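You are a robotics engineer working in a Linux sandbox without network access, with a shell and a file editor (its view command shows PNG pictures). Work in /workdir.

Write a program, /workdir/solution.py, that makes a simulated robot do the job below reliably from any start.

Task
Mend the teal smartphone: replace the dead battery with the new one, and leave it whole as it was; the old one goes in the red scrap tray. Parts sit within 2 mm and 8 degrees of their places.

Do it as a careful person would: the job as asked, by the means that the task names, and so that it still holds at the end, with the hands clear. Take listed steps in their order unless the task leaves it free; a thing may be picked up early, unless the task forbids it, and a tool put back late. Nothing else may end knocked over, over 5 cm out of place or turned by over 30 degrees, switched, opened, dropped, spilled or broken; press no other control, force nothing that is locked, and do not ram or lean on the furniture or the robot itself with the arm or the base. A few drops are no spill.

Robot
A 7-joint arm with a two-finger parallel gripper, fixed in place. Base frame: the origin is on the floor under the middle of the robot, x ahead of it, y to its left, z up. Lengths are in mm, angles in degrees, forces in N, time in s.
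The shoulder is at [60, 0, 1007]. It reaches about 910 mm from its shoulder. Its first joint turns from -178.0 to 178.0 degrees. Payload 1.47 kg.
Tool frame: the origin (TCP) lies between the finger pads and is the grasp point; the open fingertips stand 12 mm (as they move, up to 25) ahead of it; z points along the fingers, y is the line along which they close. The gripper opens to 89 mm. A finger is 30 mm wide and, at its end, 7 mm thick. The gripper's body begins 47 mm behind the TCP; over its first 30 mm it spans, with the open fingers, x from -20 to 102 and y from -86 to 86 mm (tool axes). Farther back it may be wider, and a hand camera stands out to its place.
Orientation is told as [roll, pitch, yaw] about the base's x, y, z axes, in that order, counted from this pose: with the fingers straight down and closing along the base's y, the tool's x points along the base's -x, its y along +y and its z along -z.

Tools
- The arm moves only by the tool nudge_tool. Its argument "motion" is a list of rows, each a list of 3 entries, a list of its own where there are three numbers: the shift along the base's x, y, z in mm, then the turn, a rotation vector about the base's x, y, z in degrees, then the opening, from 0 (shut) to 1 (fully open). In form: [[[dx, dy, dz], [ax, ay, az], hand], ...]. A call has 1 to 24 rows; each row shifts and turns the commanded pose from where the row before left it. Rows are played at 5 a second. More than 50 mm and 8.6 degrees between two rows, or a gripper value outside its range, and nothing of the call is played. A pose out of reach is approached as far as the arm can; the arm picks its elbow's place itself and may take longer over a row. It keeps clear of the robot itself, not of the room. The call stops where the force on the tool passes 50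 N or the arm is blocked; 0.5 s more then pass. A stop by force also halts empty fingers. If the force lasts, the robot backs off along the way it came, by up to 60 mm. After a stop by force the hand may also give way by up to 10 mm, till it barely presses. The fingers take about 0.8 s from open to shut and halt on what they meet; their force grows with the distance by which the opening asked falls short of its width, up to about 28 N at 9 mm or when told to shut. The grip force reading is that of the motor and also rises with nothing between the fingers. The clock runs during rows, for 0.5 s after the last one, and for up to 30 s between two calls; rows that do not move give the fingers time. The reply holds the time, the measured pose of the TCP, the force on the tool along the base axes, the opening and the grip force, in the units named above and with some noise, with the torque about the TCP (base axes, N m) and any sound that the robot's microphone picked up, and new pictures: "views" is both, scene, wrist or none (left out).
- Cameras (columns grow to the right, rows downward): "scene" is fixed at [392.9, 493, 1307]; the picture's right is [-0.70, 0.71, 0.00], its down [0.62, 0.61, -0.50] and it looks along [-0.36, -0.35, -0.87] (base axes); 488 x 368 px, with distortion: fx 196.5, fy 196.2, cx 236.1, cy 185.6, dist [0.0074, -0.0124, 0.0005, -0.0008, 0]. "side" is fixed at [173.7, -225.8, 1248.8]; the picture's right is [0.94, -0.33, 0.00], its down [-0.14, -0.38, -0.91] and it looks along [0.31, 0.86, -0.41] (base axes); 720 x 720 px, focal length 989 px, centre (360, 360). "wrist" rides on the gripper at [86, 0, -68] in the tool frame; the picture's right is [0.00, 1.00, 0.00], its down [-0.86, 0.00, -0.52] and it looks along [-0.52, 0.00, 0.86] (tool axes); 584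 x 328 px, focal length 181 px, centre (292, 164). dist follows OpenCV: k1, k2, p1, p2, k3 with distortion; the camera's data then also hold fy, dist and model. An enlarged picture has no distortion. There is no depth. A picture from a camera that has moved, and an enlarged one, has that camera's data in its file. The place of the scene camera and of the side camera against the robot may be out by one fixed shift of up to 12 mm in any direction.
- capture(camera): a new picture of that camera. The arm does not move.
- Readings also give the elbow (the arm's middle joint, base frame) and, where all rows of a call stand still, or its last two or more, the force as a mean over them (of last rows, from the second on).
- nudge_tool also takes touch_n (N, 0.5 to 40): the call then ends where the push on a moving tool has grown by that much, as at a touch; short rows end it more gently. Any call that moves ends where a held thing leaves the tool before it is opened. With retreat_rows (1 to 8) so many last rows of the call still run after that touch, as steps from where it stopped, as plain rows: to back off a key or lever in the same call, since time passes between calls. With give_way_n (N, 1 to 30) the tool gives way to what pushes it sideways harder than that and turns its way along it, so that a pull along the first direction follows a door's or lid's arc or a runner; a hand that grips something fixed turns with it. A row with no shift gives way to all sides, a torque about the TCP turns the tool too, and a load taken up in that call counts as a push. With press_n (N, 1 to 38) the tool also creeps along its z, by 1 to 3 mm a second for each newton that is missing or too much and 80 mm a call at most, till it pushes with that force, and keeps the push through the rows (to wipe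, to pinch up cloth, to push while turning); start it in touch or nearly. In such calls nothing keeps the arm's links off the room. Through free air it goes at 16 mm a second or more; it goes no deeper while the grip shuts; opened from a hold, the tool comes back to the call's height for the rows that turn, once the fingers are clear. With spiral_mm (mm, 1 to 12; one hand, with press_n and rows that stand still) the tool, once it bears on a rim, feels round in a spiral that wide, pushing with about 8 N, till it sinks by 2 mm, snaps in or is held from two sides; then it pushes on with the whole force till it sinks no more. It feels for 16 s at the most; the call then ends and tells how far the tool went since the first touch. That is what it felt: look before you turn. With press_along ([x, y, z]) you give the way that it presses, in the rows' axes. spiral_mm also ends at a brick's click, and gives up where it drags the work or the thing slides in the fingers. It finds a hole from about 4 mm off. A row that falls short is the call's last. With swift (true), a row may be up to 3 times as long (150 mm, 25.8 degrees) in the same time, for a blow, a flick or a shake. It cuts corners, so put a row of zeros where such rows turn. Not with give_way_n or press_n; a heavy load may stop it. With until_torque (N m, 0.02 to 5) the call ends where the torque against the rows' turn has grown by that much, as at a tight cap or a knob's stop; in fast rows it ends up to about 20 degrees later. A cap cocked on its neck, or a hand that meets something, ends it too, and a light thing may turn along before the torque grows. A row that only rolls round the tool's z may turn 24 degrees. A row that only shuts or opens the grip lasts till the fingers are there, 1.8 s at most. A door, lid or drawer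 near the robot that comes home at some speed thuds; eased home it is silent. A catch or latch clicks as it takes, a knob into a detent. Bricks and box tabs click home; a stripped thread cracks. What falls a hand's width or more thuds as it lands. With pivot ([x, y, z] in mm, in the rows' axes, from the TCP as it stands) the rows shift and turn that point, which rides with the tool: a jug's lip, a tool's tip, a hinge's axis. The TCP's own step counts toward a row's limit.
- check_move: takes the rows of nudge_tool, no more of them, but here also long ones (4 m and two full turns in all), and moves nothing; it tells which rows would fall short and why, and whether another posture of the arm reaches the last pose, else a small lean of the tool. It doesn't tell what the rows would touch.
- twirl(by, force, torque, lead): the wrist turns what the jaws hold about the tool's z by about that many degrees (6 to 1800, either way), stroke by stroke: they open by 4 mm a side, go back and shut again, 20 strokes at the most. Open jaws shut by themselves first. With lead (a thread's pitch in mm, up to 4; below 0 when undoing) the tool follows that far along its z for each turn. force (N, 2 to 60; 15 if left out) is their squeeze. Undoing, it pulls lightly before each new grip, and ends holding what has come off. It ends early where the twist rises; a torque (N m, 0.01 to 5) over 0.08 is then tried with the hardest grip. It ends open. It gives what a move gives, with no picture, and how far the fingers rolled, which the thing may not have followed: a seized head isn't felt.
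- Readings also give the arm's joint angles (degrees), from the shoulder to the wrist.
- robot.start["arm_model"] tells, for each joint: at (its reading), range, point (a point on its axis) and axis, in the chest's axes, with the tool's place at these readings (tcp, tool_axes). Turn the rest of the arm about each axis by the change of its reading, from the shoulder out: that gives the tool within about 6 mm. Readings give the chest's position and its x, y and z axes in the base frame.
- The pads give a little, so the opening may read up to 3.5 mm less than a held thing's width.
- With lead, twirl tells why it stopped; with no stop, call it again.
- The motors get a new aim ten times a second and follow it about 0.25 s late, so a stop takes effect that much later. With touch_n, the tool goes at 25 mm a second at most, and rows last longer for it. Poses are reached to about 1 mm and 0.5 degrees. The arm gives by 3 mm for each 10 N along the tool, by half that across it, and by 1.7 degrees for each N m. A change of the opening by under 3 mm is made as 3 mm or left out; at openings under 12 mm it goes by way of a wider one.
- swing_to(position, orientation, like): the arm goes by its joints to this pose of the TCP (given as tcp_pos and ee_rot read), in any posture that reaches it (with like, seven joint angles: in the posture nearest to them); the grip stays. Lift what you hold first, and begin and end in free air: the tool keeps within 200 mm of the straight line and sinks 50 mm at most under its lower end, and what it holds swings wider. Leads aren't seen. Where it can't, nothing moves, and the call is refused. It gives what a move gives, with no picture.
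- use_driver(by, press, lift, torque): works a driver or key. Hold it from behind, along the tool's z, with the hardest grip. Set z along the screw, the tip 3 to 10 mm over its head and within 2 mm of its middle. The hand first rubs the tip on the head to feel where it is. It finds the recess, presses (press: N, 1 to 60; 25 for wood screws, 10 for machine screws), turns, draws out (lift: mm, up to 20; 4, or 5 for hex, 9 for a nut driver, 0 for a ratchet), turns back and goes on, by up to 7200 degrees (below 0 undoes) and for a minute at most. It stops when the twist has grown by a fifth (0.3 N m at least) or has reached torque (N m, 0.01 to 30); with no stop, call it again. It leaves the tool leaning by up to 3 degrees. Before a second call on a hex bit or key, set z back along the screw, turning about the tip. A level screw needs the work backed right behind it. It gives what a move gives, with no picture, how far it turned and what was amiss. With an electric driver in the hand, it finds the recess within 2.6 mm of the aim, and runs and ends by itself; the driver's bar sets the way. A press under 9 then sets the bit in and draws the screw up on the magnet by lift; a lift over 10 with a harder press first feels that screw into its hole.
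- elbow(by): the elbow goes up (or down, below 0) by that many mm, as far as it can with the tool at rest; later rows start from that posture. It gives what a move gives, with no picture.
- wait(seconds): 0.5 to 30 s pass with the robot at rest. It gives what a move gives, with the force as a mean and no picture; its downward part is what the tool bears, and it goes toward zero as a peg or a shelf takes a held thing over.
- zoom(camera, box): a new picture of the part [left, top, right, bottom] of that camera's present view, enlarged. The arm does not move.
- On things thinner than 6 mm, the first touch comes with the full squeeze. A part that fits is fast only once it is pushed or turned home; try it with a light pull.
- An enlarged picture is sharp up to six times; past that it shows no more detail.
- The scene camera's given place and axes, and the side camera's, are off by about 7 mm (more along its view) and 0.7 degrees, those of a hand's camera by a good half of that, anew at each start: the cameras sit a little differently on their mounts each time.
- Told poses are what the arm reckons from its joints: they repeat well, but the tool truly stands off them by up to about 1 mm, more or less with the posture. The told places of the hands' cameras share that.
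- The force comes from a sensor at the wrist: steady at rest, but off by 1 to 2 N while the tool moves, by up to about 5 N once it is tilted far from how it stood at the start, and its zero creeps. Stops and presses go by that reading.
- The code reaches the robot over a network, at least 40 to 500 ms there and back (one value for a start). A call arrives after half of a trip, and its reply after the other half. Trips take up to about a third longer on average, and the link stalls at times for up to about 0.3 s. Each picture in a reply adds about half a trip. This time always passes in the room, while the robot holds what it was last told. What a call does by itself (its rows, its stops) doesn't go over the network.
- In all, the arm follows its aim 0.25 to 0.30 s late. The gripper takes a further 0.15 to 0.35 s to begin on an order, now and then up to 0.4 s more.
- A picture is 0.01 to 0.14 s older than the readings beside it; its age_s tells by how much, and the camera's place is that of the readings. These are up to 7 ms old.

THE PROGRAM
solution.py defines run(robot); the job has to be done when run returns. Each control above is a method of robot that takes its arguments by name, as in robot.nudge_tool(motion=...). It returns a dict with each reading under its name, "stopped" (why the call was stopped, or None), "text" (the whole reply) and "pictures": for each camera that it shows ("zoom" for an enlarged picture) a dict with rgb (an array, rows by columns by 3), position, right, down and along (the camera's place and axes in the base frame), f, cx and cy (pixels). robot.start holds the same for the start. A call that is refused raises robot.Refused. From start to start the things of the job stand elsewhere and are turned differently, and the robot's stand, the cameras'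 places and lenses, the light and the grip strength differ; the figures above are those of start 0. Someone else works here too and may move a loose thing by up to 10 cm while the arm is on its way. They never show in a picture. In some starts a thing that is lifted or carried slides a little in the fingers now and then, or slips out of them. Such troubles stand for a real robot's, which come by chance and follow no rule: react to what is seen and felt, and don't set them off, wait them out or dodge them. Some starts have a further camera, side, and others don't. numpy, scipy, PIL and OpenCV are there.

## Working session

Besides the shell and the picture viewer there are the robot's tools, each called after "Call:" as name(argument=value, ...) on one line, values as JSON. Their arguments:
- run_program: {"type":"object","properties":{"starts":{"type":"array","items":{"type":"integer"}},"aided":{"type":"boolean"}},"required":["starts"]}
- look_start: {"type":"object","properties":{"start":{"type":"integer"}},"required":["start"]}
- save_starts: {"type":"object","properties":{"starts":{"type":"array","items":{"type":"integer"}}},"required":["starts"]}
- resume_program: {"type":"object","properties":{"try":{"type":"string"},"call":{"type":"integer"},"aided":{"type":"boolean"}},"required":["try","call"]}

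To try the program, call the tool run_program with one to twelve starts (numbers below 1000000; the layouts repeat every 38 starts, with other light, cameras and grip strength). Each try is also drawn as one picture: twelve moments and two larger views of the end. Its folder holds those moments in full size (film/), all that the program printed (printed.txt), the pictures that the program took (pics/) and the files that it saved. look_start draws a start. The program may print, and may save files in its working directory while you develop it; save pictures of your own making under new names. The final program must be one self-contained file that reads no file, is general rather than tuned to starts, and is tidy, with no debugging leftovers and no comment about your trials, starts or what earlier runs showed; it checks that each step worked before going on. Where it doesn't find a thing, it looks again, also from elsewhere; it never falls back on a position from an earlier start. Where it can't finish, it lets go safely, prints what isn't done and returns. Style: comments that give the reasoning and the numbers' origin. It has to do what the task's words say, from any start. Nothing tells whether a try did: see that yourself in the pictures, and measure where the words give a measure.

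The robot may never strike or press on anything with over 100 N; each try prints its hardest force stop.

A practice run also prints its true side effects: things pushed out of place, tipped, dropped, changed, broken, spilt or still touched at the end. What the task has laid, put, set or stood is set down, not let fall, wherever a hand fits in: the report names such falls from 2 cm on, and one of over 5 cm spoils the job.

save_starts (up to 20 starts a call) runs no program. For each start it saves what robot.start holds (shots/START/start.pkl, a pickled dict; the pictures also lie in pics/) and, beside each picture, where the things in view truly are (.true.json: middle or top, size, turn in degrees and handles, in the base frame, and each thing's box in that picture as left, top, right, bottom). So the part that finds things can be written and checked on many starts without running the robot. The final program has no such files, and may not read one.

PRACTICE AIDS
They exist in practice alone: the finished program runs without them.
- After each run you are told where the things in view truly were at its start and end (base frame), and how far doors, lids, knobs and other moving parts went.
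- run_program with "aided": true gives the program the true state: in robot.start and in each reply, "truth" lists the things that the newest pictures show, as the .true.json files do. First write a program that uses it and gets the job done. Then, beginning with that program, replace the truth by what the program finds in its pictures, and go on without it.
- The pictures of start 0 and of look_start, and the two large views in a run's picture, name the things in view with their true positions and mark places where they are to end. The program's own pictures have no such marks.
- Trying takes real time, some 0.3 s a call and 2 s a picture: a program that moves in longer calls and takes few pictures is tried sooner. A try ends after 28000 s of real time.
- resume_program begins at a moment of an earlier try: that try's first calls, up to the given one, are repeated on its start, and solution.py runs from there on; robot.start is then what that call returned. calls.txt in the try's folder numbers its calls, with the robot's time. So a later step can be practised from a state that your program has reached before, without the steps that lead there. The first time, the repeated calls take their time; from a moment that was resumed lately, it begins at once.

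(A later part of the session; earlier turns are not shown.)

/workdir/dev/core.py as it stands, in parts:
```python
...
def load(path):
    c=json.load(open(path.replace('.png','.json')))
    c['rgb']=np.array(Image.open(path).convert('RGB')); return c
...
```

```bash
cd /workdir; cat dev/metro.py; cat dev/ba.py; cat dev/lib0.py; cat dev/vis.py; cat dev/mont.py
```

```text
exec(open('/workdir/dev/core.py').read())
TEAL=(-1,0,1);BLUE=(-1,0,1);PALE=(1,-.5,0);ORANGE=(1,-.5,-.5);DARK=(-.33,-.34,-.33);LIGHT=(.33,.34,.33)
P0=dict(cw=59,cl=124,ch=8,cf=0.5,rx=-15.5,ry=47.5,r1=6.8,r2=5,rz=0.2,fx=-3.2,fy=47.5,fr=2.2,
 mx=-15,my=47.5,mz=-2,mw=13,lr=4,lz=-1.8,sx=11.8,sy=47.5,sz=-4.5,sw=19,sl=13,pw=50,pz=-6,py=19.5,
 kw=36,kl=12,kh=0.8,o1=20.3,o2=9,ow=48,ol=50,oh=1,
 bw=42,bl=58.5,bh=4.6,bf=0.8,tx=6,tw=10,ty=42,tz=0,th=2.5,cx=0,cy=-17.5,dw=27,dl=10.8,ex=0,ey=-14,ew=30,el=11)
def model(name,p):
    globals().update(p)
    if name=='cover': return np.vstack([box(0,0,0,cw,cl,TEAL,ch,cf,10,(14,30)),circle(rx,ry,rz,r1,PALE),circle(rx,ry,rz,r2,DARK),circle(fx,fy,0,fr,PALE,12)])
    if name=='board': return np.vstack([box(mx,my,mz,mw,mw,PALE,0,0,1.5,(8,8)),circle(mx,my,lz,lr,DARK),box(sx,sy,sz,sw,sl,PALE,0,0,1.5,(12,8)),box(0,40,pz,pw,36,(-1,1,0),0,0,1.5,(12,14),'lr')])
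    if name=='bracket': return box(0,0,0,kw,kl,PALE,kh,0,1,(24,10))
    if name=='coil': return np.vstack([circle(0,0,0,o1,ORANGE,48),circle(0,0,0,o2,-np.array(ORANGE)),box(0,0,0,ow,ol,(0,-1,0),oh,0,2,(16,16))])
    if name=='new': return np.vstack([box(0,0,0,bw,bl,BLUE,bh,bf,2,(20,24)),box(tx,ty-5,tz,tw,10,ORANGE,th,0,1,(7,7),'lrt'),box(cx,cy,0,dw,dl,(1,0,0),0,0,1,(14,7))])
    if name=='dead': return np.vstack([box(tx,ty-5,tz,tw,10,ORANGE,th,0,1,(7,7),'lrt'),box(ex,ey,0,ew,el,(1,-1,0),0,0,1,(14,7))])
PH=level((424,580,779),45)
def at(u,v,z,yaw=0): return PH@level((u,v,z-779),yaw)
R={5:'005',6:'006',9:'009',11:'011',12:'012'}
def f(r,n): return f'/workdir/runs/{R[r]}_start0/pics/{n:03d}_zoom.png'
objs={'board':('board',PH,[f(5,68),f(5,73),f(5,74),f(6,78),f(6,106),f(6,119),f(9,110),f(9,139),f(9,163),f(9,172),f(11,229)]),
'bracket':('bracket',at(0,27,777),[f(5,63),f(5,64),f(5,68),f(5,73),f(5,74),f(6,78),f(6,106),f(9,110)]),
'coil':('coil',at(0,-12.5,777),[f(5,63),f(5,65),f(5,69),f(5,73),f(5,75),f(6,80),f(5,79)]),
'coil2':('coil',level((451,397,746),45),[f(6,102)]),
'cover':('cover',PH,[f(12,323)]),
'cover2':('cover',level((535,481,748),-45),[f(12,283)]),
'dead':('dead',at(0,-12,775.5),[f(6,106),f(9,142)]),
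'new':('new',at(0,-12,775.5),[f(11,194),f(11,190)]),
'new2':('new',level((347.5,414,756.5),56),[f(11,165)]),
}
if __name__=='__main__':
    mount=pose((-2.5,2.5,-3.5)); ims=[]
    for k,(m,T,fs) in objs.items():
        for p in fs:
            v=View(load(p),mount); e=model(m,P0)
            T1,q,(pts,good,r)=fit(v,e,T,[5,5,3,.5,.5,2])
            D=inv(T)@T1; print(k,p[-30:],np.round(D[:3,3],2),np.round(turn_of(D),2),round(q,2),r[good].std().round(3))
            ims.append(draw(v,e,T1,good))
    ims=ims[::3]
    while len(ims)%3: ims.append(ims[0]*0)
    Image.fromarray(np.vstack([np.hstack(ims[i:i+3]) for i in range(0,len(ims),3)])).save('/workdir/pics/a.png')
import sys
__name__='x'
exec(open('/workdir/dev/metro.py').read())
def run_ba(objs,mount,p,free,rounds=4,verbose=True,fixed_z={}):
    views={f:load(f) for o in objs.values() for f in o[2]}
    Ts={k:o[1] for k,o in objs.items()}
    for it in range(rounds):
        obs=[]
        for k,(m,_,fs) in objs.items():
            for f in fs:
                v=View(views[f],mount); e=model(m,p)
                T1,q,(pts,good,r)=fit(v,e,Ts[k],[2,2,1,.3,.3,1],(3,2,1.2,.7,.5) if it==0 else (1.2,.7,.5))
                if good.sum()<15 or q<0.35: print('skip',k,f[-25:],q); continue
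                obs.append((k,m,v.told,unit(apply(inv(v.pose),pts)),good,f,q))
        keys=list(objs); fl=sorted({o[5] for o in obs}); tolds=[]
        grp={}
        for o in obs: grp.setdefault(tuple(np.round(o[2][:3,3],0)),len(grp))
        def unpack(x):
            M=mount@pose(x[:3],x[3:6]); T={k:Ts[k]@level(x[6+4*i:9+4*i],x[9+4*i]) for i,k in enumerate(keys)}
            n=6+4*len(keys); pp=dict(p); pp.update({a:p[a]+x[n+i] for i,a in enumerate(free)})
            return M,T,pp,x[n+len(free):].reshape(-1,6)
        def res(x,split=False):
            M,T,pp,dv=unpack(x); E={m:model(m,pp) for m in {o[1] for o in obs}}; out=[]
            for k,m,told,rays,good,f,q in obs:
                d=dv[grp[tuple(np.round(told[:3,3],0))]]
                C=told@M@pose(d[:3],d[3:]); P,mm,al=silhouette(E[m][good],T[k],C[:3,3])
                n=unit(np.cross(rays[good]@C[:3,:3].T,al)); n*=np.sign((n*mm).sum(1,keepdims=True))
                out.append((n*(P-C[:3,3])).sum(1)/0.1)
            if split: return out
            n=6+4*len(keys)
            return np.concatenate(out+[x[:n]/20,np.array([(pp[a]-P0[a]) for a in free])/0.5,(dv/np.array([.08,.08,.08,.02,.02,.02])).ravel()])
        x=least_squares(res,np.zeros(6+4*len(keys)+len(free)+6*len(grp)),loss='soft_l1',max_nfev=8).x
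        rs=res(x,True)
        mount,Ts,p,dv=unpack(x)
    print('mount',np.round(mount[:3,3],2),np.round(turn_of(mount),2),'dv',dv.std(0).round(2))
    print({a:round(float(p[a]),2) for a in free})
    if verbose:
        for o,r in zip(obs,rs): print(o[0],o[5][-27:-9],round(o[6],2),len(r),(r.std()*.1).round(3),end=' | ')
        print()
    return mount,Ts,p
if sys.argv[-1]=='0':
    free=[a for a in P0 if a not in 'cw kw bw ow mx my mz ch bh pz py th cl'.split()]
    mount,Ts,p=run_ba(objs,pose((-2.5,-2.6,1.0)),dict(P0),free)
    for k,T in Ts.items():
        D=inv(Ts['cover'])@T; print(k,np.round(T[:3,3],2),round(yaw_of(T),2),'rel',np.round(D[:3,3],2),round(yaw_of(D),2))
import numpy as np, math, json
from scipy.spatial.transform import Rotation as Rot
R0=np.diag([-1.,1.,-1.])
def tip(gap):
    return 12+math.sqrt(55**2-(35.465-(88.9-gap)/2)**2)-42.039
class A:
    def __init__(s,robot):
        s.r=robot; s.last=robot.start; s.truth={}; s.g=robot.start['finger_gap']/88.9; s.note(robot.start)
    def note(s,r):
        if 'tcp_pos' in r: s.last=r
        t=r.get('truth')
        if t:
            if isinstance(t,dict): t=t.get('things',t)
            for x in t: s.truth[x['name']]=x
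        return r
    @property
    def p(s): return np.array(s.last['tcp_pos'],float)
    @property
    def R(s): return Rot.from_euler('xyz',s.last['ee_rot'],degrees=True)
    def show(s,tag=''):
        r=s.last
        print(tag,'t',r['t'],'p',r['tcp_pos'],'rot',r['ee_rot'],'F',r['wrist_force'],'T',r['wrist_torque'],'gap',r['finger_gap'],'gf',r['gripper_force'],'stop',r['stopped'], [l for l in r['text'].split('\n') if 'sound' in l or 'hear' in l])
    def rows(s,rows,**k):
        return s.note(s.r.nudge_tool(motion=rows,**k))
    def go(s,p=None,yaw=None,step=40,still=1,rpy=None,**k):
        p=s.p if p is None else np.array(p,float)
        Rt=s.R if yaw is None else Rot.from_euler('z',yaw,degrees=True)
        if rpy is not None: Rt=rpy
        d=p-s.p; w=(Rt*s.R.inv()).as_rotvec(degrees=True)
        n=max(1,math.ceil(np.linalg.norm(d)/step),math.ceil(np.linalg.norm(w)/8))
        rows=[[list(d/n),list(w/n),s.g]]*n+[[[0,0,0],[0,0,0],s.g]]*still
        while rows:
            r=s.rows(rows[:24],**k); rows=rows[24:]
            if r['stopped']: break
        return r
    def grip(s,gap,n=1):
        s.g=min(1,max(0,gap/88.9))
        return s.rows([[[0,0,0],[0,0,0],s.g]]*n)
    def zoom(s,box,cam='wrist'):
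        return s.note(s.r.zoom(camera=cam,box=list(box)))['pictures']['zoom']
    def cap(s,cam='wrist'):
        return s.note(s.r.capture(camera=cam))['pictures'][cam]
    def dump(s):
        for t in s.truth.values(): print('  ',t)
U=np.array([1,1,0])/2**.5; V=np.array([-1,1,0])/2**.5; Z=np.array([0,0,1.])
def proj(c,P):
    d=np.asarray(P,float)-np.array(c['position'])
    z=d@np.array(c['along'])
    return np.stack([c['cx']+c['f']*(d@np.array(c['right']))/z,c['cy']+c['f']*(d@np.array(c['down']))/z],-1)
def wcam(a):
    R=a.R.as_matrix()@R0
    return dict(position=a.p+R@np.array([86,0,-68.]),right=R@np.array([0,1.,0]),down=R@np.array([-.856,0,-.517]),along=R@np.array([-.517,0,.856]),f=180.8,cx=292,cy=164)
def zoom_at(a,P,half):
    c=wcam(a); q=proj(c,P); h=180.8*half/((P-c['position'])@c['along'])
    box=[max(0,q[0]-h*584/328),max(0,q[1]-h),min(584,q[0]+h*584/328),min(328,q[1]+h)]
    return a.zoom([int(round(b)) for b in box])
def side_zoom(a,P,half,cam):
    q=proj(cam,P); h=cam['f']*half/((P-np.array(cam['position']))@np.array(cam['along']))
    return a.zoom([int(round(b)) for b in (q[0]-h,q[1]-h,q[0]+h,q[1]+h)],'side')
def tilted(yaw,tilt):
    # tilt about tool y; positive lowers the camera
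    return Rot.from_euler('z',yaw,degrees=True)*Rot.from_euler('y',-tilt,degrees=True)
def fine(a,P,R,tol=0.3,n=6):
    for k in range(n):
        e=np.array(P)-a.p; w=(R*a.R.inv()).as_rotvec(degrees=True)
        if np.linalg.norm(e)<tol and np.linalg.norm(w)<0.3: break
        a.rows([[list(e+Z*2.5),list(w),a.g],[[0,0,0],[0,0,0],a.g],[[0,0,-2.5],[0,0,0],a.g]])
    print('fine',k,np.round(np.array(P)-a.p,2))
def push(a,d,n,tag='push',fmax=30):
    for i in range(n):
        a.rows([[list(d),[0,0,0],a.g],[[0,0,0],[0,0,0],a.g],[[0,0,0],[0,0,0],a.g]])
        r=a.last
        print(tag,'uv %.1f %.1f z %.1f'%((a.p-a.C)@U,(a.p-a.C)@V,a.p[2]),r['mean force'],r['wrist_torque'],r['ee_rot'],r['finger_gap'],r.get('heard'),r['stopped'])
        if r['mean force'][2]>fmax: break
import numpy as np, json, cv2
from PIL import Image
U=np.array([1,1,0])/2**.5; V=np.array([-1,1,0])/2**.5; Z=np.array([0,0,1.])
def load(path):
    c=json.load(open(path.replace('.png','.json')))
    c={k:(np.array(v) if isinstance(v,list) else v) for k,v in c.items()}
    c['rgb']=np.array(Image.open(path).convert('RGB')); return c
def proj(c,P):
    d=np.asarray(P,float)-c['position']
    z=d@c['along']; zz=np.where(z>1,z,np.nan); x=d@c['right']/zz; y=d@c['down']/zz
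    if 'dist' in c:
        k1,k2,p1,p2,k3=c['dist']; r2=x*x+y*y; r2=np.where(r2<3,r2,np.nan); g=1+k1*r2+k2*r2**2+k3*r2**3
        x,y=x*g+2*p1*x*y+p2*(r2+2*x*x), y*g+p1*(r2+2*y*y)+2*p2*x*y
    return np.stack([c['cx']+c['f']*x,c['cy']+c.get('fy',c['f'])*y],-1)
def ortho(c,C,z,ur,vr,res):
    us=np.arange(ur[0],ur[1],res); vs=np.arange(vr[1],vr[0],-res)
    P=np.array([C[0],C[1],z])+us[None,:,None]*U+vs[:,None,None]*V
    q=np.nan_to_num(proj(c,P)-0.5,nan=-10).astype(np.float32)
    return cv2.remap(c['rgb'],q[...,0],q[...,1],cv2.INTER_LINEAR)
def grid(im,ur,vr,res,step):
    im=im.copy()
    for u in range(int(np.ceil(ur[0]/step))*step,int(ur[1]),step):
        x=int(round((u-ur[0])/res)); im[:,x]=im[:,x]//2+np.array([127,127,0],np.uint8); cv2.putText(im,str(u),(x+2,12),0,0.4,(255,255,0))
    for v in range(int(np.ceil(vr[0]/step))*step+step,int(vr[1]),step):
        y=int(round((vr[1]-v)/res)); im[y]=im[y]//2+np.array([127,127,0],np.uint8); cv2.putText(im,str(v),(2,y-2),0,0.4,(255,255,0))
    return im
import sys
from PIL import Image
out,n=sys.argv[1],int(sys.argv[2]); fs=sys.argv[3:]
ims=[Image.open(f).convert('RGB') for f in fs]
w=max(i.width for i in ims);h=max(i.height for i in ims)
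W=Image.new('RGB',(w*n,h*((len(ims)+n-1)//n)))
for k,i in enumerate(ims): W.paste(i,((k%n)*w,(k//n)*h))
W.save(out); print(W.size)
```

View /workdir/start0/pics/000_scene.png

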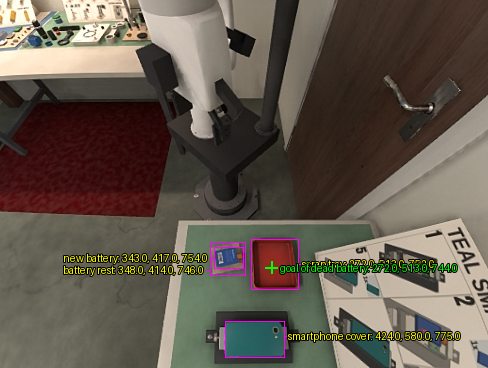

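```bash
cd /workdir; ls shots/0 shots/0/pics; cat shots/0/pics/*scene*.true.json | head -c 3000; echo; cat dev/e9.py; ls runs/012_start0 runs/012_start0/film; python3 dev/mont.py pics/a.png 4 $(for i in $(seq 0 15); do ls shots/$i/pics/*scene.png; done)
```

```text
shots/0:
pics
start.pkl

shots/0/pics:
000_scene.json
000_scene.png
000_scene.true.json
000_side.json
000_side.png
000_side.true.json
000_wrist.json
000_wrist.png
000_wrist.true.json
{"time_s": 0.0, "things": [{"name": "new battery", "centre": [343.0, 417.0, 754.0], "size": [42.0, 71.0, 5.0], "yaw": 56.0, "tilt": 0, "foot_top_z": [752.0, 757.0], "box": [214, 247, 243, 268]}, {"name": "smartphone cover", "centre": [424.0, 580.0, 775.0], "size": [59.0, 124.0, 8.0], "yaw": 45.0, "tilt": 0, "foot_top_z": [771.0, 779.0], "box": [225, 321, 284, 357]}, {"name": "red scrap tray", "top": [272.0, 513.0, 744.0], "size": [114.0, 104.0], "yaw": 45.0}, {"name": "battery rest", "centre": [348.0, 414.0, 746.0], "size": [70.0, 84.0, 12.0], "yaw": 56.0, "tilt": 0, "foot_top_z": [740.0, 752.0], "box": [210, 242, 245, 275]}, {"name": "scrap tray", "centre": [272.0, 513.0, 752.0], "size": [120.0, 110.0, 25.0], "yaw": 45.0, "tilt": 0, "foot_top_z": [740.0, 765.0], "box": [251, 239, 298, 289]}]}
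def probe(a,P,ztop,tag):
    a.go(np.array([P[0],P[1],ztop+40]),-45); a.grip(20)
    a.go(np.array([P[0],P[1],ztop+29]),-45,step=10)
    a.go(np.array([P[0],P[1],ztop+18]),-45,step=1,still=0,touch_n=2); print(tag,'top',a.p[2]-25.2,a.last['wrist_force'],a.last.get('heard'))
def run(robot):
    a=A(robot); a.g=44/88.9
    C=a.C=np.array([424.,580.,0]); sc=a.cap('side')
    probe(a,C+V*27,777,'bracket'); probe(a,C-V*11,776,'battery')
    a.go(a.p+Z*40); a.grip(58)
    P=np.array([452.2,396.6,0])
    a.go(P+Z*830,-45); a.go(P+Z*764.5,-45,step=10); a.grip(0,2); a.show('coil')
    a.go(P+Z*830,-45); T=np.array([433.5,570.0,795.2]); a.go(T+Z*35,-45); a.go(T+Z*7,-45,step=10)
    push(a,-Z,18,fmax=14)
    push(a,Z*2.5,3)
    a.grip(58,2); a.go(a.p+Z*40); zoom_at(a,C+Z*777-V*10,40); side_zoom(a,C+Z*775-V*10,40,sc)
    probe(a,C-V*13,777,'coil')
    a.go(a.p+Z*40); a.grip(70)
    P=np.array([537.2,481.6,0])
    a.go(P+Z*830,-135); zoom_at(a,P+Z*748,60); a.go(P+Z*762.5,-135,step=10); a.grip(0,2); a.show('cover')
    a.go(P+Z*840,-135); T=np.array([424.3,580.2,793.4]); a.go(T+Z*45,-45); a.go(T+Z*6,-45,step=10); zoom_at(a,C+Z*779,60)
    push(a,-Z,30,fmax=25)
    push(a,Z*3,4)
    a.grip(70,2); a.go(a.p+Z*40); zoom_at(a,C+Z*777,60); side_zoom(a,C+Z*775,70,sc)
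    probe(a,C,779,'cover');probe(a,C+V*40,779,'cover');probe(a,C-V*40,779,'cover')
    a.go(a.p+Z*40);a.cap()
    a.dump()
runs/012_start0:
calls.txt
film
film.png
pics
printed.txt
solution.py

runs/012_start0/film:
00_167s.png
01_178s.png
02_198s.png
03_210s.png
04_234s.png
05_246s.png
06_275s.png
07_290s.png
08_325s.png
09_342s.png
10_380s.png
11_396s.png
(1952, 1472)
```

View /workdir/pics/a.png

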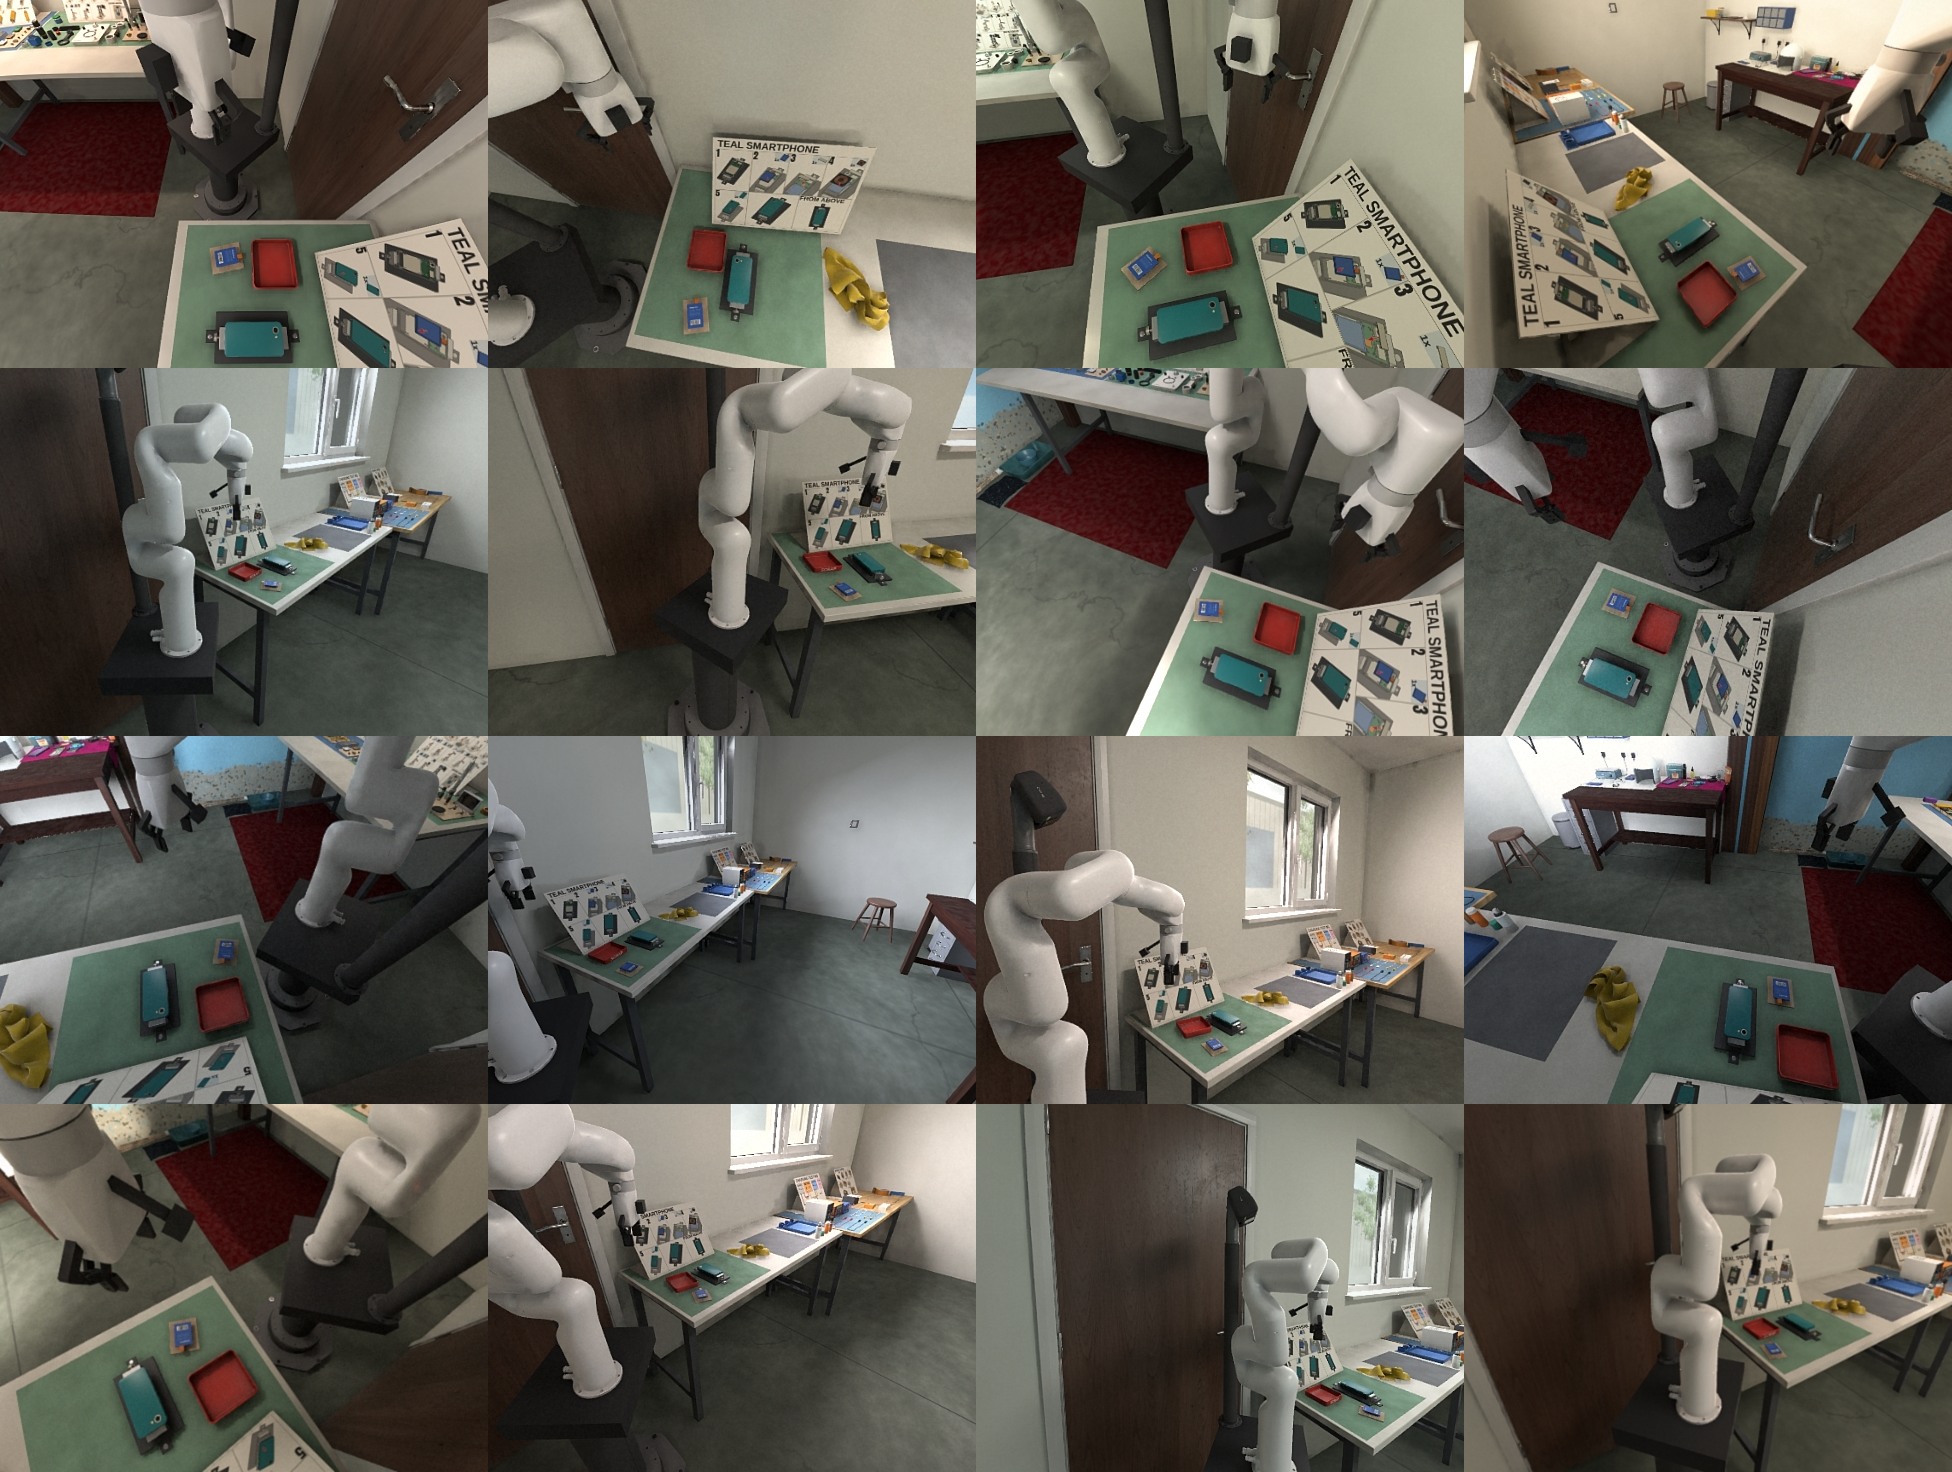

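```bash
cd /workdir; python3 - <<'E'
import pickle,json,numpy as np
for i in range(20):
    s=pickle.load(open(f'shots/{i}/start.pkl','rb'))
    t={x['name']:x for x in json.load(open(f'shots/{i}/pics/000_scene.true.json'))['things']}
    c=s['pictures']['scene']
    ph=t.get('smartphone cover')
    print(i,np.round(s['tcp_pos']),np.round(c['position']),round(c['f']),c['rgb'].shape[:2],'side' in s['pictures'],ph and ph['centre'],ph and ph['box'], s['pictures']['wrist']['rgb'].shape[:2], round(s['pictures']['wrist']['f'],1), np.round(s['chest position']) if 'chest position' in s else '')
print(s.keys()); print({k:v for k,v in c.items() if k!='rgb'}); print({k:v for k,v in s['pictures']['wrist'].items() if k!='rgb'})
print(s['arm_model'])
E
```

```text
0 [ 256.  282. 1080.] [ 393.  493. 1307.] 196 (368, 488) True [424.0, 580.0, 775.0] [225, 321, 284, 357] (328, 584) 180.8 [   0.   -0. 1007.]
1 [ -36.  529. 1049.] [ 392.  506. 1467.] 224 (368, 488) True [353.0, 580.0, 775.0] [239, 255, 264, 304] (328, 584) 180.8 [  -0.   -0. 1007.]
2 [ -97.  418. 1026.] [ 389.  643. 1309.] 246 (368, 488) True [318.0, 545.0, 775.0] [181, 297, 247, 343] (328, 584) 180.8 [  -0.    0. 1007.]
3 [ 460.  226. 1076.] [  65.  502. 1311.] 208 (368, 488) True [424.0, 580.0, 775.0] [203, 217, 246, 252] (328, 584) 180.8 [  -0.   -0. 1007.]
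4 [ 234.  433. 1024.] [ 220. -632. 1316.] 270 (368, 488) True [424.0, 509.0, 775.0] [263, 186, 291, 199] (328, 584) 180.8 [  -0.    0. 1007.]
5 [ 301.  439. 1035.] [ 390. -486. 1314.] 258 (368, 488) True [353.0, 509.0, 775.0] [364, 184, 397, 204] (328, 584) 180.8 [   0.   -0. 1007.]
6 [ -37.  460. 1002.] [ 396.  640. 1468.] 254 (368, 488) True [283.0, 580.0, 775.0] [238, 286, 292, 328] (328, 584) 180.8 [   0.   -0. 1007.]
7 [ 363.  147. 1095.] [ 217.  493. 1466.] 229 (368, 488) True [460.0, 474.0, 775.0] [120, 290, 172, 330] (328, 584) 180.8 [   0.   -0. 1007.]
8 [446. 163. 993.] [  56.  490. 1308.] 211 (368, 488) True [318.0, 474.0, 775.0] [143, 231, 169, 286] (328, 584) 180.8 [  -0.    0. 1007.]
9 [ -22.  444. 1019.] [ 406. -483. 1316.] 218 (368, 488) True [353.0, 509.0, 775.0] [142, 194, 169, 206] (328, 584) 180.8 [  -0.    0. 1007.]
10 [ 209.  393. 1024.] [ 399. -480. 1322.] 268 (368, 488) True [389.0, 615.0, 775.0] [234, 273, 263, 289] (328, 584) 180.8 [   0.   -0. 1007.]
11 [ 477.   92. 1076.] [ 232.  642. 1310.] 214 (368, 488) True [353.0, 438.0, 775.0] [260, 249, 288, 305] (328, 584) 180.8 [   0.   -0. 1007.]
12 [ 422.  328. 1032.] [ 222.  491. 1307.] 225 (368, 488) True [424.0, 509.0, 775.0] [118, 263, 167, 335] (328, 584) 180.8 [  -0.    0. 1007.]
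13 [ 113.  345. 1023.] [ 400. -483. 1314.] 251 (368, 488) True [353.0, 580.0, 775.0] [209, 159, 235, 172] (328, 584) 180.8 [   0.   -0. 1007.]
14 [ 214.  360. 1054.] [  45. -631. 1323.] 229 (368, 488) True [424.0, 509.0, 775.0] [364, 275, 398, 292] (328, 584) 180.8 [  -0.   -0. 1007.]
15 [156. 496. 998.] [ 215. -482. 1316.] 245 (368, 488) True [354.0, 509.0, 775.0] [320, 209, 351, 226] (328, 584) 180.8 [  -0.    0. 1007.]
16 [337. 326. 995.] [  56.  492. 1307.] 242 (368, 488) True [353.0, 580.0, 775.0] [82, 224, 119, 284] (328, 584) 180.8 [  -0.   -0. 1007.]
17 [ -67.  453. 1086.] [ 220.  642. 1466.] 250 (368, 488) True [283.0, 580.0, 775.0] [184, 248, 230, 297] (328, 584) 180.8 [   0.    0. 1007.]
18 [ 273.  385. 1046.] [ 398.  496. 1305.] 217 (368, 488) True [424.0, 580.0, 775.0] [214, 248, 272, 287] (328, 584) 180.8 [   0.   -0. 1007.]
19 [130. 448. 995.] [ 400. -631. 1319.] 246 (368, 488) True [283.0, 509.0, 775.0] [197, 223, 221, 235] (328, 584) 180.8 [  -0.   -0. 1007.]
dict_keys(['stopped', 'text', 't', 'tcp_pos', 'ee_rot', 'wrist_force', 'wrist_torque', 'finger_gap', 'gripper_force', 'joint angles', 'elbow', 'chest position', 'chest axes', 'pictures', 'arm_model'])
{'position': array([ 400.5, -630.6, 1318.8]), 'right': array([ 0.9996, -0.0276,  0.    ]), 'down': array([-0.0077, -0.2777, -0.9606]), 'along': array([ 0.0266,  0.9603, -0.2778]), 'f': 246.5, 'cx': 236.1, 'cy': 185.6, 'fy': 246.1, 'dist': array([ 0.0074, -0.0124,  0.0005, -0.0008,  0.    ]), 'model': 'radial', 'age_s': 0.07}
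{'position': array([  43.4,  447.2, 1061.9]), 'right': array([6.e-04, 1.e+00, 4.e-04]), 'down': array([ 8.555e-01, -7.000e-04,  5.178e-01]), 'along': array([ 5.178e-01,  1.000e-04, -8.555e-01]), 'f': 180.8, 'cx': 292.0, 'cy': 164.0, 'age_s': 0.049}
{'at': [77.95, -4.14, 3.15, 116.98, 0.2, 67.14, -98.98], 'range': [[-175.0, 175.0], [-116.0, 118.0], [-175.0, 175.0], [-3.0, 181.0], [-175.0, 175.0], [-95.0, 178.0], [-175.0, 175.0]], 'point': [[60.0, 0.0, 0.0], [60.0, 0.0, 0.0], [55.6, -20.7, 292.2], [63.7, 31.0, 296.0], [117.4, 372.5, 234.5], [117.4, 372.5, 234.5], [129.4, 447.6, 137.5]], 'axis': [[0.0, 0.0, 1.0], [-0.978, 0.2087, 0.0], [-0.0151, -0.0706, 0.9974], [-0.9879, 0.1548, -0.004], [0.1442, 0.9102, -0.3883], [-0.9877, 0.1562, -0.0007], [0.0008, 0.0001, -1.0]], 'slides': [False, False, False, False, False, False, False], 'tcp': [129.5, 447.6, -12.3], 'tool_axes': [[-1.0, 0.0002, -0.0008], [0.0002, 1.0, 0.0001], [0.0008, 0.0001, -1.0]]}
```

```bash
cd /workdir; python3 dev/mont.py pics/a.png 3 runs/005_start0/pics/063_zoom.png runs/005_start0/pics/073_zoom.png runs/006_start0/pics/106_zoom.png runs/009_start0/pics/139_zoom.png runs/009_start0/pics/142_zoom.png runs/011_start0/pics/165_zoom.png runs/011_start0/pics/194_zoom.png runs/006_start0/pics/102_zoom.png runs/012_start0/pics/323_zoom.png; cat dev/e5.py dev/e7.py dev/e8.py | cut -c1-260
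```

```text
(1752, 984)
def run(robot):
    a=A(robot); a.g=a.last['finger_gap']/88.9
    cmd=a.p.copy()
    for d,n in (((0.15,0,0),14),((-0.15,0,0),10),((0,0,-0.15),16),((0,0,0.15),10),((0,0,-1),8),((0,0,1),8),((0,0,-1),8)):
        d=np.array(d,float); print('--',d)
        for k in range(n):
            cmd+=d
            a.rows([[list(d),[0,0,0],a.g]])
            print(a.p,'err',np.round(a.p-cmd,1),a.last['ee_rot'],a.last['joint angles'])
def run(robot):
    a=A(robot); a.g=a.last['finger_gap']/88.9
    C=np.array([424.,580.,0])
    a.go(C+Z*830,-45)
    z=[0,0,0]
    def pr(t): print(t,a.last['tcp_pos'],a.last['ee_rot'],a.last['joint angles'][:3],a.last['t'])
    pr('start')
    for k in range(6):
        a.rows([[[0,0,3],z,a.g],[z,z,a.g],[[0,0,-3],z,a.g]]); pr('updown')
    for k in range(12):
        a.rows([[[0.2,0,3],z,a.g],[z,z,a.g],[[0,0,-3],z,a.g]]); pr('updown+.2x')
    for k in range(10):
        a.rows([[[3,3.2,3],z,a.g],[z,z,a.g],[[-3,-3,-3],z,a.g]]); pr('diag+.2y')
    for k in range(10):
        T=C+Z*830+np.array([0.2*k,0,0])
        a.note(robot.swing_to(position=list(T),orientation=[0,0,-45],like=a.last['joint angles'])); pr(f'swing {T}')
    print(a.last['text'])
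    for k in range(5):
        a.rows([[[0,0,-2.5],z,a.g]],touch_n=5); pr('touchdown')
    for k in range(8):
        a.rows([[[0.2,0,0],z,a.g]],touch_n=5); pr('touch x')
    for k in range(8):
        a.rows([[[0.2,0,0],z,a.g]],give_way_n=10); pr('giveway x')
    for k in range(10):
        a.rows([[z,[0,0,0.1],a.g]]); pr('yaw')
def run(robot):
    a=A(robot); a.g=1
    C=a.C=np.array([424.,580.,0]); sc=a.cap('side')
    y=math.radians(56); B=np.array([343,417,0.])-5.5*np.array([-math.sin(y),math.cos(y),0])
    a.go(B+Z*830,-34); a.grip(54); zoom_at(a,B+Z*757,45)
    a.go(B+Z*(753.5+24),-34,step=10); a.grip(0,2); a.show('grip'); zoom_at(a,B+Z*757,30)
    a.go(B+Z*830,-34); a.go(C-V*11.3+Z*830,-45)
    a.go(C-V*11.3+Z*802,-45,step=10); a.show('above'); zoom_at(a,C+Z*775,30)
    push(a,-Z,14,fmax=12); zoom_at(a,C+Z*775,30)
    a.go(a.p+Z*0.1); a.grip(52,2); a.go(a.p+Z*50); zoom_at(a,C+Z*775,40)
    # bracket
    R=tilted(-45,-30); a.grip(44)
    P=C-V*60-U*80
    a.go(P+Z*830,rpy=R); a.go([409.4,480.8,769.9],rpy=tilted(-44.2,-30),step=10); a.show('at bracket'); a.grip(0,2); a.show('grip'); zoom_at(a,P+Z*744,20)
    a.go(P+Z*845,rpy=R); T=np.array([405.2,599.3,802.6]); a.go(T+Z*40,rpy=R); a.go(T+Z*5,rpy=R,step=10); zoom_at(a,C+Z*777+V*27,20)
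    push(a,-Z,16,fmax=20); zoom_at(a,C+Z*777+V*27,20)
    push(a,Z*2,2)
    a.grip(44,2); a.go(a.p+Z*40); zoom_at(a,C+Z*777+V*27,25); side_zoom(a,C+Z*775+V*25,40,sc)
    a.dump()
```

View /workdir/pics/a.png

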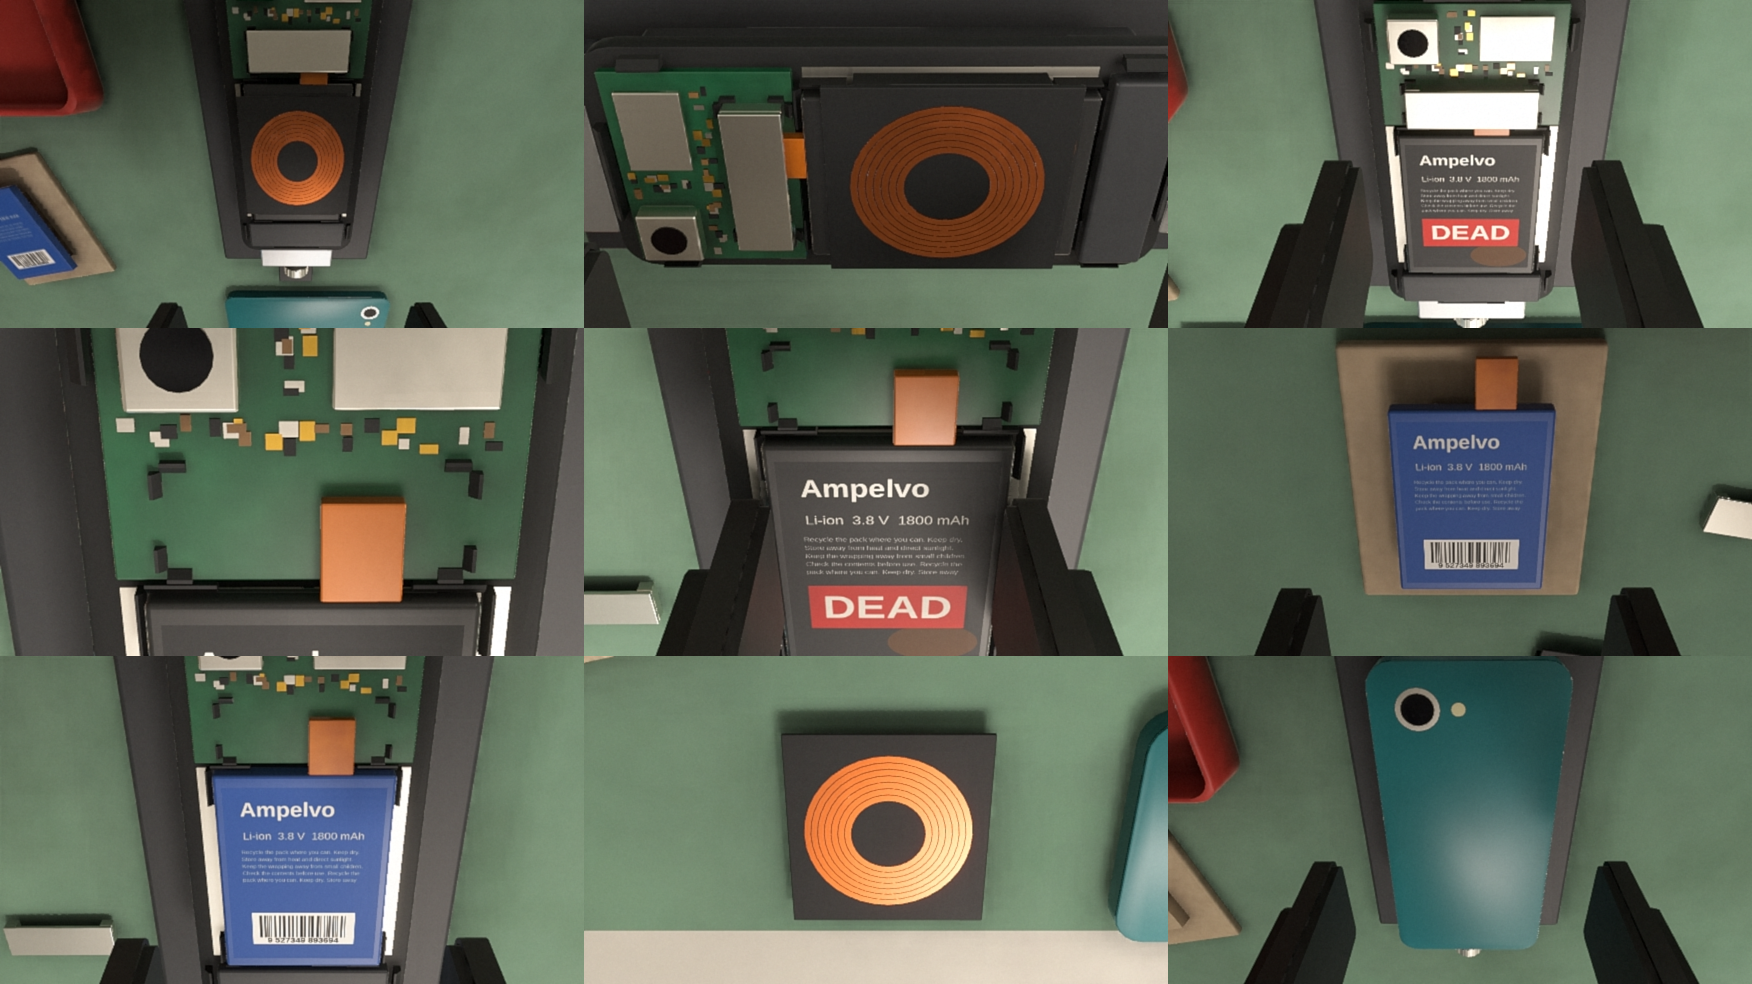

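```bash
cd /workdir; python3 - <<'E'
import json,glob,collections
S=collections.defaultdict(set)
for f in glob.glob('shots/*/pics/*.true.json'):
    for t in json.load(open(f))['things']:
        S[t['name']].add(tuple(t.get('size',())))
print(dict(S))
E
grep -h -m3 -i "reach" runs/*/printed.txt | cut -c1-400 | head -5; sed -n 1,12p runs/012_start0/calls.txt | cut -c1-200; sed -n 1,45p runs/012_start0/printed.txt | cut -c1-200
```

```text
{'new battery': {(42.0, 71.0, 5.0)}, 'smartphone cover': {(59.0, 124.0, 8.0)}, 'red scrap tray': {(114.0, 104.0)}, 'battery rest': {(70.0, 84.0, 12.0)}, 'scrap tray': {(120.0, 110.0, 25.0)}, 'smartphone leaflet': {(420.0, 193.0, 265.0)}, 'door lever': {()}, 'door': {()}}
out of reach, approached as far as the arm can: row 2 (row 2: the arm is stretched; short by 4.0 mm and 0.0 degrees)
1 3.1 s nudge_tool
2 3.3 s capture
3 4.8 s nudge_tool
4 6.2 s nudge_tool
5 7.3 s nudge_tool
6 8.7 s nudge_tool
7 9.9 s nudge_tool
8 11.1 s wait
9 12.3 s nudge_tool
10 14.3 s nudge_tool
11 15.7 s nudge_tool
12 16.9 s nudge_tool
bracket top 778.5 [0.3, -0.3, 0.6] None
battery top 776.8 [0.2, 0.1, 0.7] None
coil t 271.2 p [451.8, 396.6, 764.3] rot [0.0, -0.1, -44.9] F [0.2, 0.3, 0.4] T [-0.03, 0.02, -0.01] gap 47.9 gf 27.5 stop None []
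push uv -0.6 -13.9 z 801.3 [0.16, 0.28, 0.07] [-0.01, 0.02, -0.01] [-0.1, -0.2, -45.1] 47.9 None None
push uv -0.4 -13.9 z 800.6 [0.28, 0.36, 0.56] [0.0, 0.04, -0.01] [-0.1, -0.1, -45.1] 47.9 None None
push uv -0.3 -13.9 z 800.6 [0.05, -0.02, 2.05] [0.01, 0.0, -0.01] [0.0, -0.1, -45.1] 47.9 None None
push uv -0.4 -14.2 z 798.0 [0.43, 0.54, 0.65] [0.02, -0.02, -0.03] [-0.1, -0.2, -45.1] 47.9 None None
push uv -0.1 -14.4 z 797.0 [0.09, 0.13, 0.16] [0.04, -0.04, -0.02] [-0.1, -0.2, -45.1] 47.9 None None
push uv -0.4 -14.0 z 795.9 [0.05, 0.11, 0.13] [0.0, 0.01, -0.02] [-0.1, -0.2, -45.1] 47.9 None None
push uv -0.1 -14.0 z 795.8 [0.16, 0.2, 1.07] [0.03, 0.0, -0.02] [0.0, -0.1, -45.1] 47.9 None None
push uv -0.2 -13.9 z 795.8 [0.38, 0.55, 2.14] [0.03, 0.0, -0.02] [0.0, -0.1, -45.1] 47.9 None None
push uv -0.1 -13.9 z 795.7 [-0.31, -0.58, 3.97] [0.02, 0.02, -0.02] [0.0, -0.1, -45.1] 47.9 None None
push uv 0.2 -13.9 z 795.8 [-0.51, -0.88, 5.12] [-0.01, 0.03, -0.02] [0.0, -0.1, -45.1] 47.9 None None
push uv 0.3 -13.9 z 795.8 [0.27, 0.02, 5.91] [0.0, 0.0, -0.02] [0.1, -0.1, -45.1] 47.9 None None
push uv 0.4 -13.8 z 795.8 [-0.08, -0.59, 7.22] [-0.02, 0.04, -0.02] [0.1, -0.1, -45.1] 47.9 None None
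push uv 0.6 -13.7 z 795.7 [-0.46, -1.2, 8.52] [-0.03, 0.05, -0.02] [0.1, -0.1, -45.1] 47.9 None None
push uv 1.1 -13.8 z 795.7 [-0.93, -1.95, 9.91] [-0.08, 0.06, -0.01] [0.1, -0.1, -45.1] 47.9 None None
push uv 1.1 -13.9 z 795.7 [-0.32, 0.3, 10.33] [-0.1, 0.07, -0.02] [0.2, -0.1, -45.1] 47.9 None None
push uv 1.2 -13.8 z 795.7 [-0.41, -1.36, 11.92] [-0.11, 0.08, -0.01] [0.2, -0.1, -45.1] 47.9 None None
push uv 1.3 -13.8 z 795.7 [-1.25, -1.0, 13.05] [-0.13, 0.09, -0.03] [0.2, -0.1, -45.1] 47.9 None None
push uv 1.5 -13.8 z 795.7 [-1.67, -1.73, 14.39] [-0.16, 0.11, -0.03] [0.2, -0.1, -45.1] 47.9 None None
push uv 1.6 -13.8 z 795.7 [-0.95, -0.49, 11.81] [-0.11, 0.1, -0.02] [0.2, -0.1, -45.1] 47.9 None None
push uv 1.5 -13.9 z 795.7 [0.25, 1.34, 8.02] [-0.05, 0.03, -0.02] [0.2, -0.1, -45.1] 47.9 None None
push uv 1.0 -14.0 z 795.8 [1.06, 1.13, 5.67] [-0.01, 0.03, -0.02] [0.1, -0.1, -45.1] 47.9 None None
coil top 778.3 [-0.1, 0.5, 0.8] None
cover t 326.9 p [537.0, 481.3, 762.4] rot [0.1, 0.1, -135.0] F [-0.4, -0.2, 1.8] T [-0.14, 0.08, -0.02] gap 59.1 gf 27.5 stop None []
push uv 0.4 -0.3 z 797.6 [0.08, 0.36, 0.05] [-0.05, 0.01, -0.01] [0.0, -0.1, -44.8] 59.1 None None
push uv 0.5 -0.4 z 796.6 [0.06, 0.34, 0.06] [-0.04, -0.02, -0.01] [0.0, -0.1, -44.8] 59.1 None None
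push uv 0.8 -0.2 z 795.7 [0.14, 0.38, 0.17] [0.01, 0.0, -0.04] [0.1, -0.1, -44.8] 59.1 None None
push uv 0.8 -0.4 z 795.0 [0.24, 0.34, 0.78] [0.01, 0.0, -0.05] [0.1, -0.1, -44.8] 59.1 None None
push uv 0.8 -0.4 z 794.9 [-0.27, -0.49, 2.23] [-0.01, 0.01, -0.06] [0.1, -0.1, -44.8] 59.1 None None
push uv 0.8 -0.4 z 794.9 [-0.59, -1.08, 4.11] [-0.02, 0.03, -0.07] [0.1, -0.1, -44.9] 59.1 None None
push uv 0.9 -0.4 z 794.9 [-1.02, -1.78, 5.52] [-0.03, 0.02, -0.1] [0.1, -0.1, -44.9] 58.7 None None
push uv 0.9 -0.4 z 794.8 [-1.53, -2.52, 6.87] [-0.05, 0.04, -0.13] [0.1, -0.1, -45.0] 58.7 None None
push uv 1.1 -0.4 z 794.8 [-2.0, -3.27, 8.22] [-0.08, 0.07, -0.18] [0.1, -0.1, -45.1] 58.7 None None
push uv 1.1 -0.4 z 794.8 [-2.47, -3.99, 9.54] [-0.08, 0.07, -0.23] [0.1, -0.1, -45.1] 58.7 None None
push uv 1.1 -0.4 z 794.8 [-2.92, -4.66, 10.73] [-0.13, 0.08, -0.24] [0.1, -0.1, -45.2] 58.7 None None
push uv 1.1 -0.4 z 794.8 [-3.08, -4.93, 11.17] [-0.12, 0.08, -0.23] [0.1, -0.1, -45.2] 58.7 None None
push uv 1.1 -0.4 z 794.7 [-3.58, -5.76, 12.59] [-0.15, 0.1, -0.23] [0.1, -0.1, -45.2] 58.7 None None
push uv 1.2 -0.4 z 794.7 [-4.04, -6.54, 13.96] [-0.19, 0.11, -0.23] [0.1, -0.1, -45.1] 58.7 None None
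push uv 1.2 -0.4 z 794.7 [-4.5, -7.32, 15.34] [-0.22, 0.14, -0.23] [0.1, -0.1, -45.1] 58.7 None None
push uv 1.2 -0.4 z 794.7 [-4.98, -8.09, 16.73] [-0.23, 0.14, -0.21] [0.1, -0.1, -45.1] 58.7 None None
push uv 1.2 -0.4 z 794.7 [-5.44, -8.91, 18.12] [-0.22, 0.15, -0.21] [0.1, -0.1, -45.1] 58.7 None None
push uv 1.1 -0.3 z 794.6 [-5.92, -9.68, 19.5] [-0.27, 0.16, -0.23] [0.1, -0.1, -45.1] 58.7 None None
push uv 1.1 -0.3 z 794.6 [-6.29, -10.39, 20.78] [-0.29, 0.19, -0.23] [0.1, -0.1, -45.1] 58.7 None None
```

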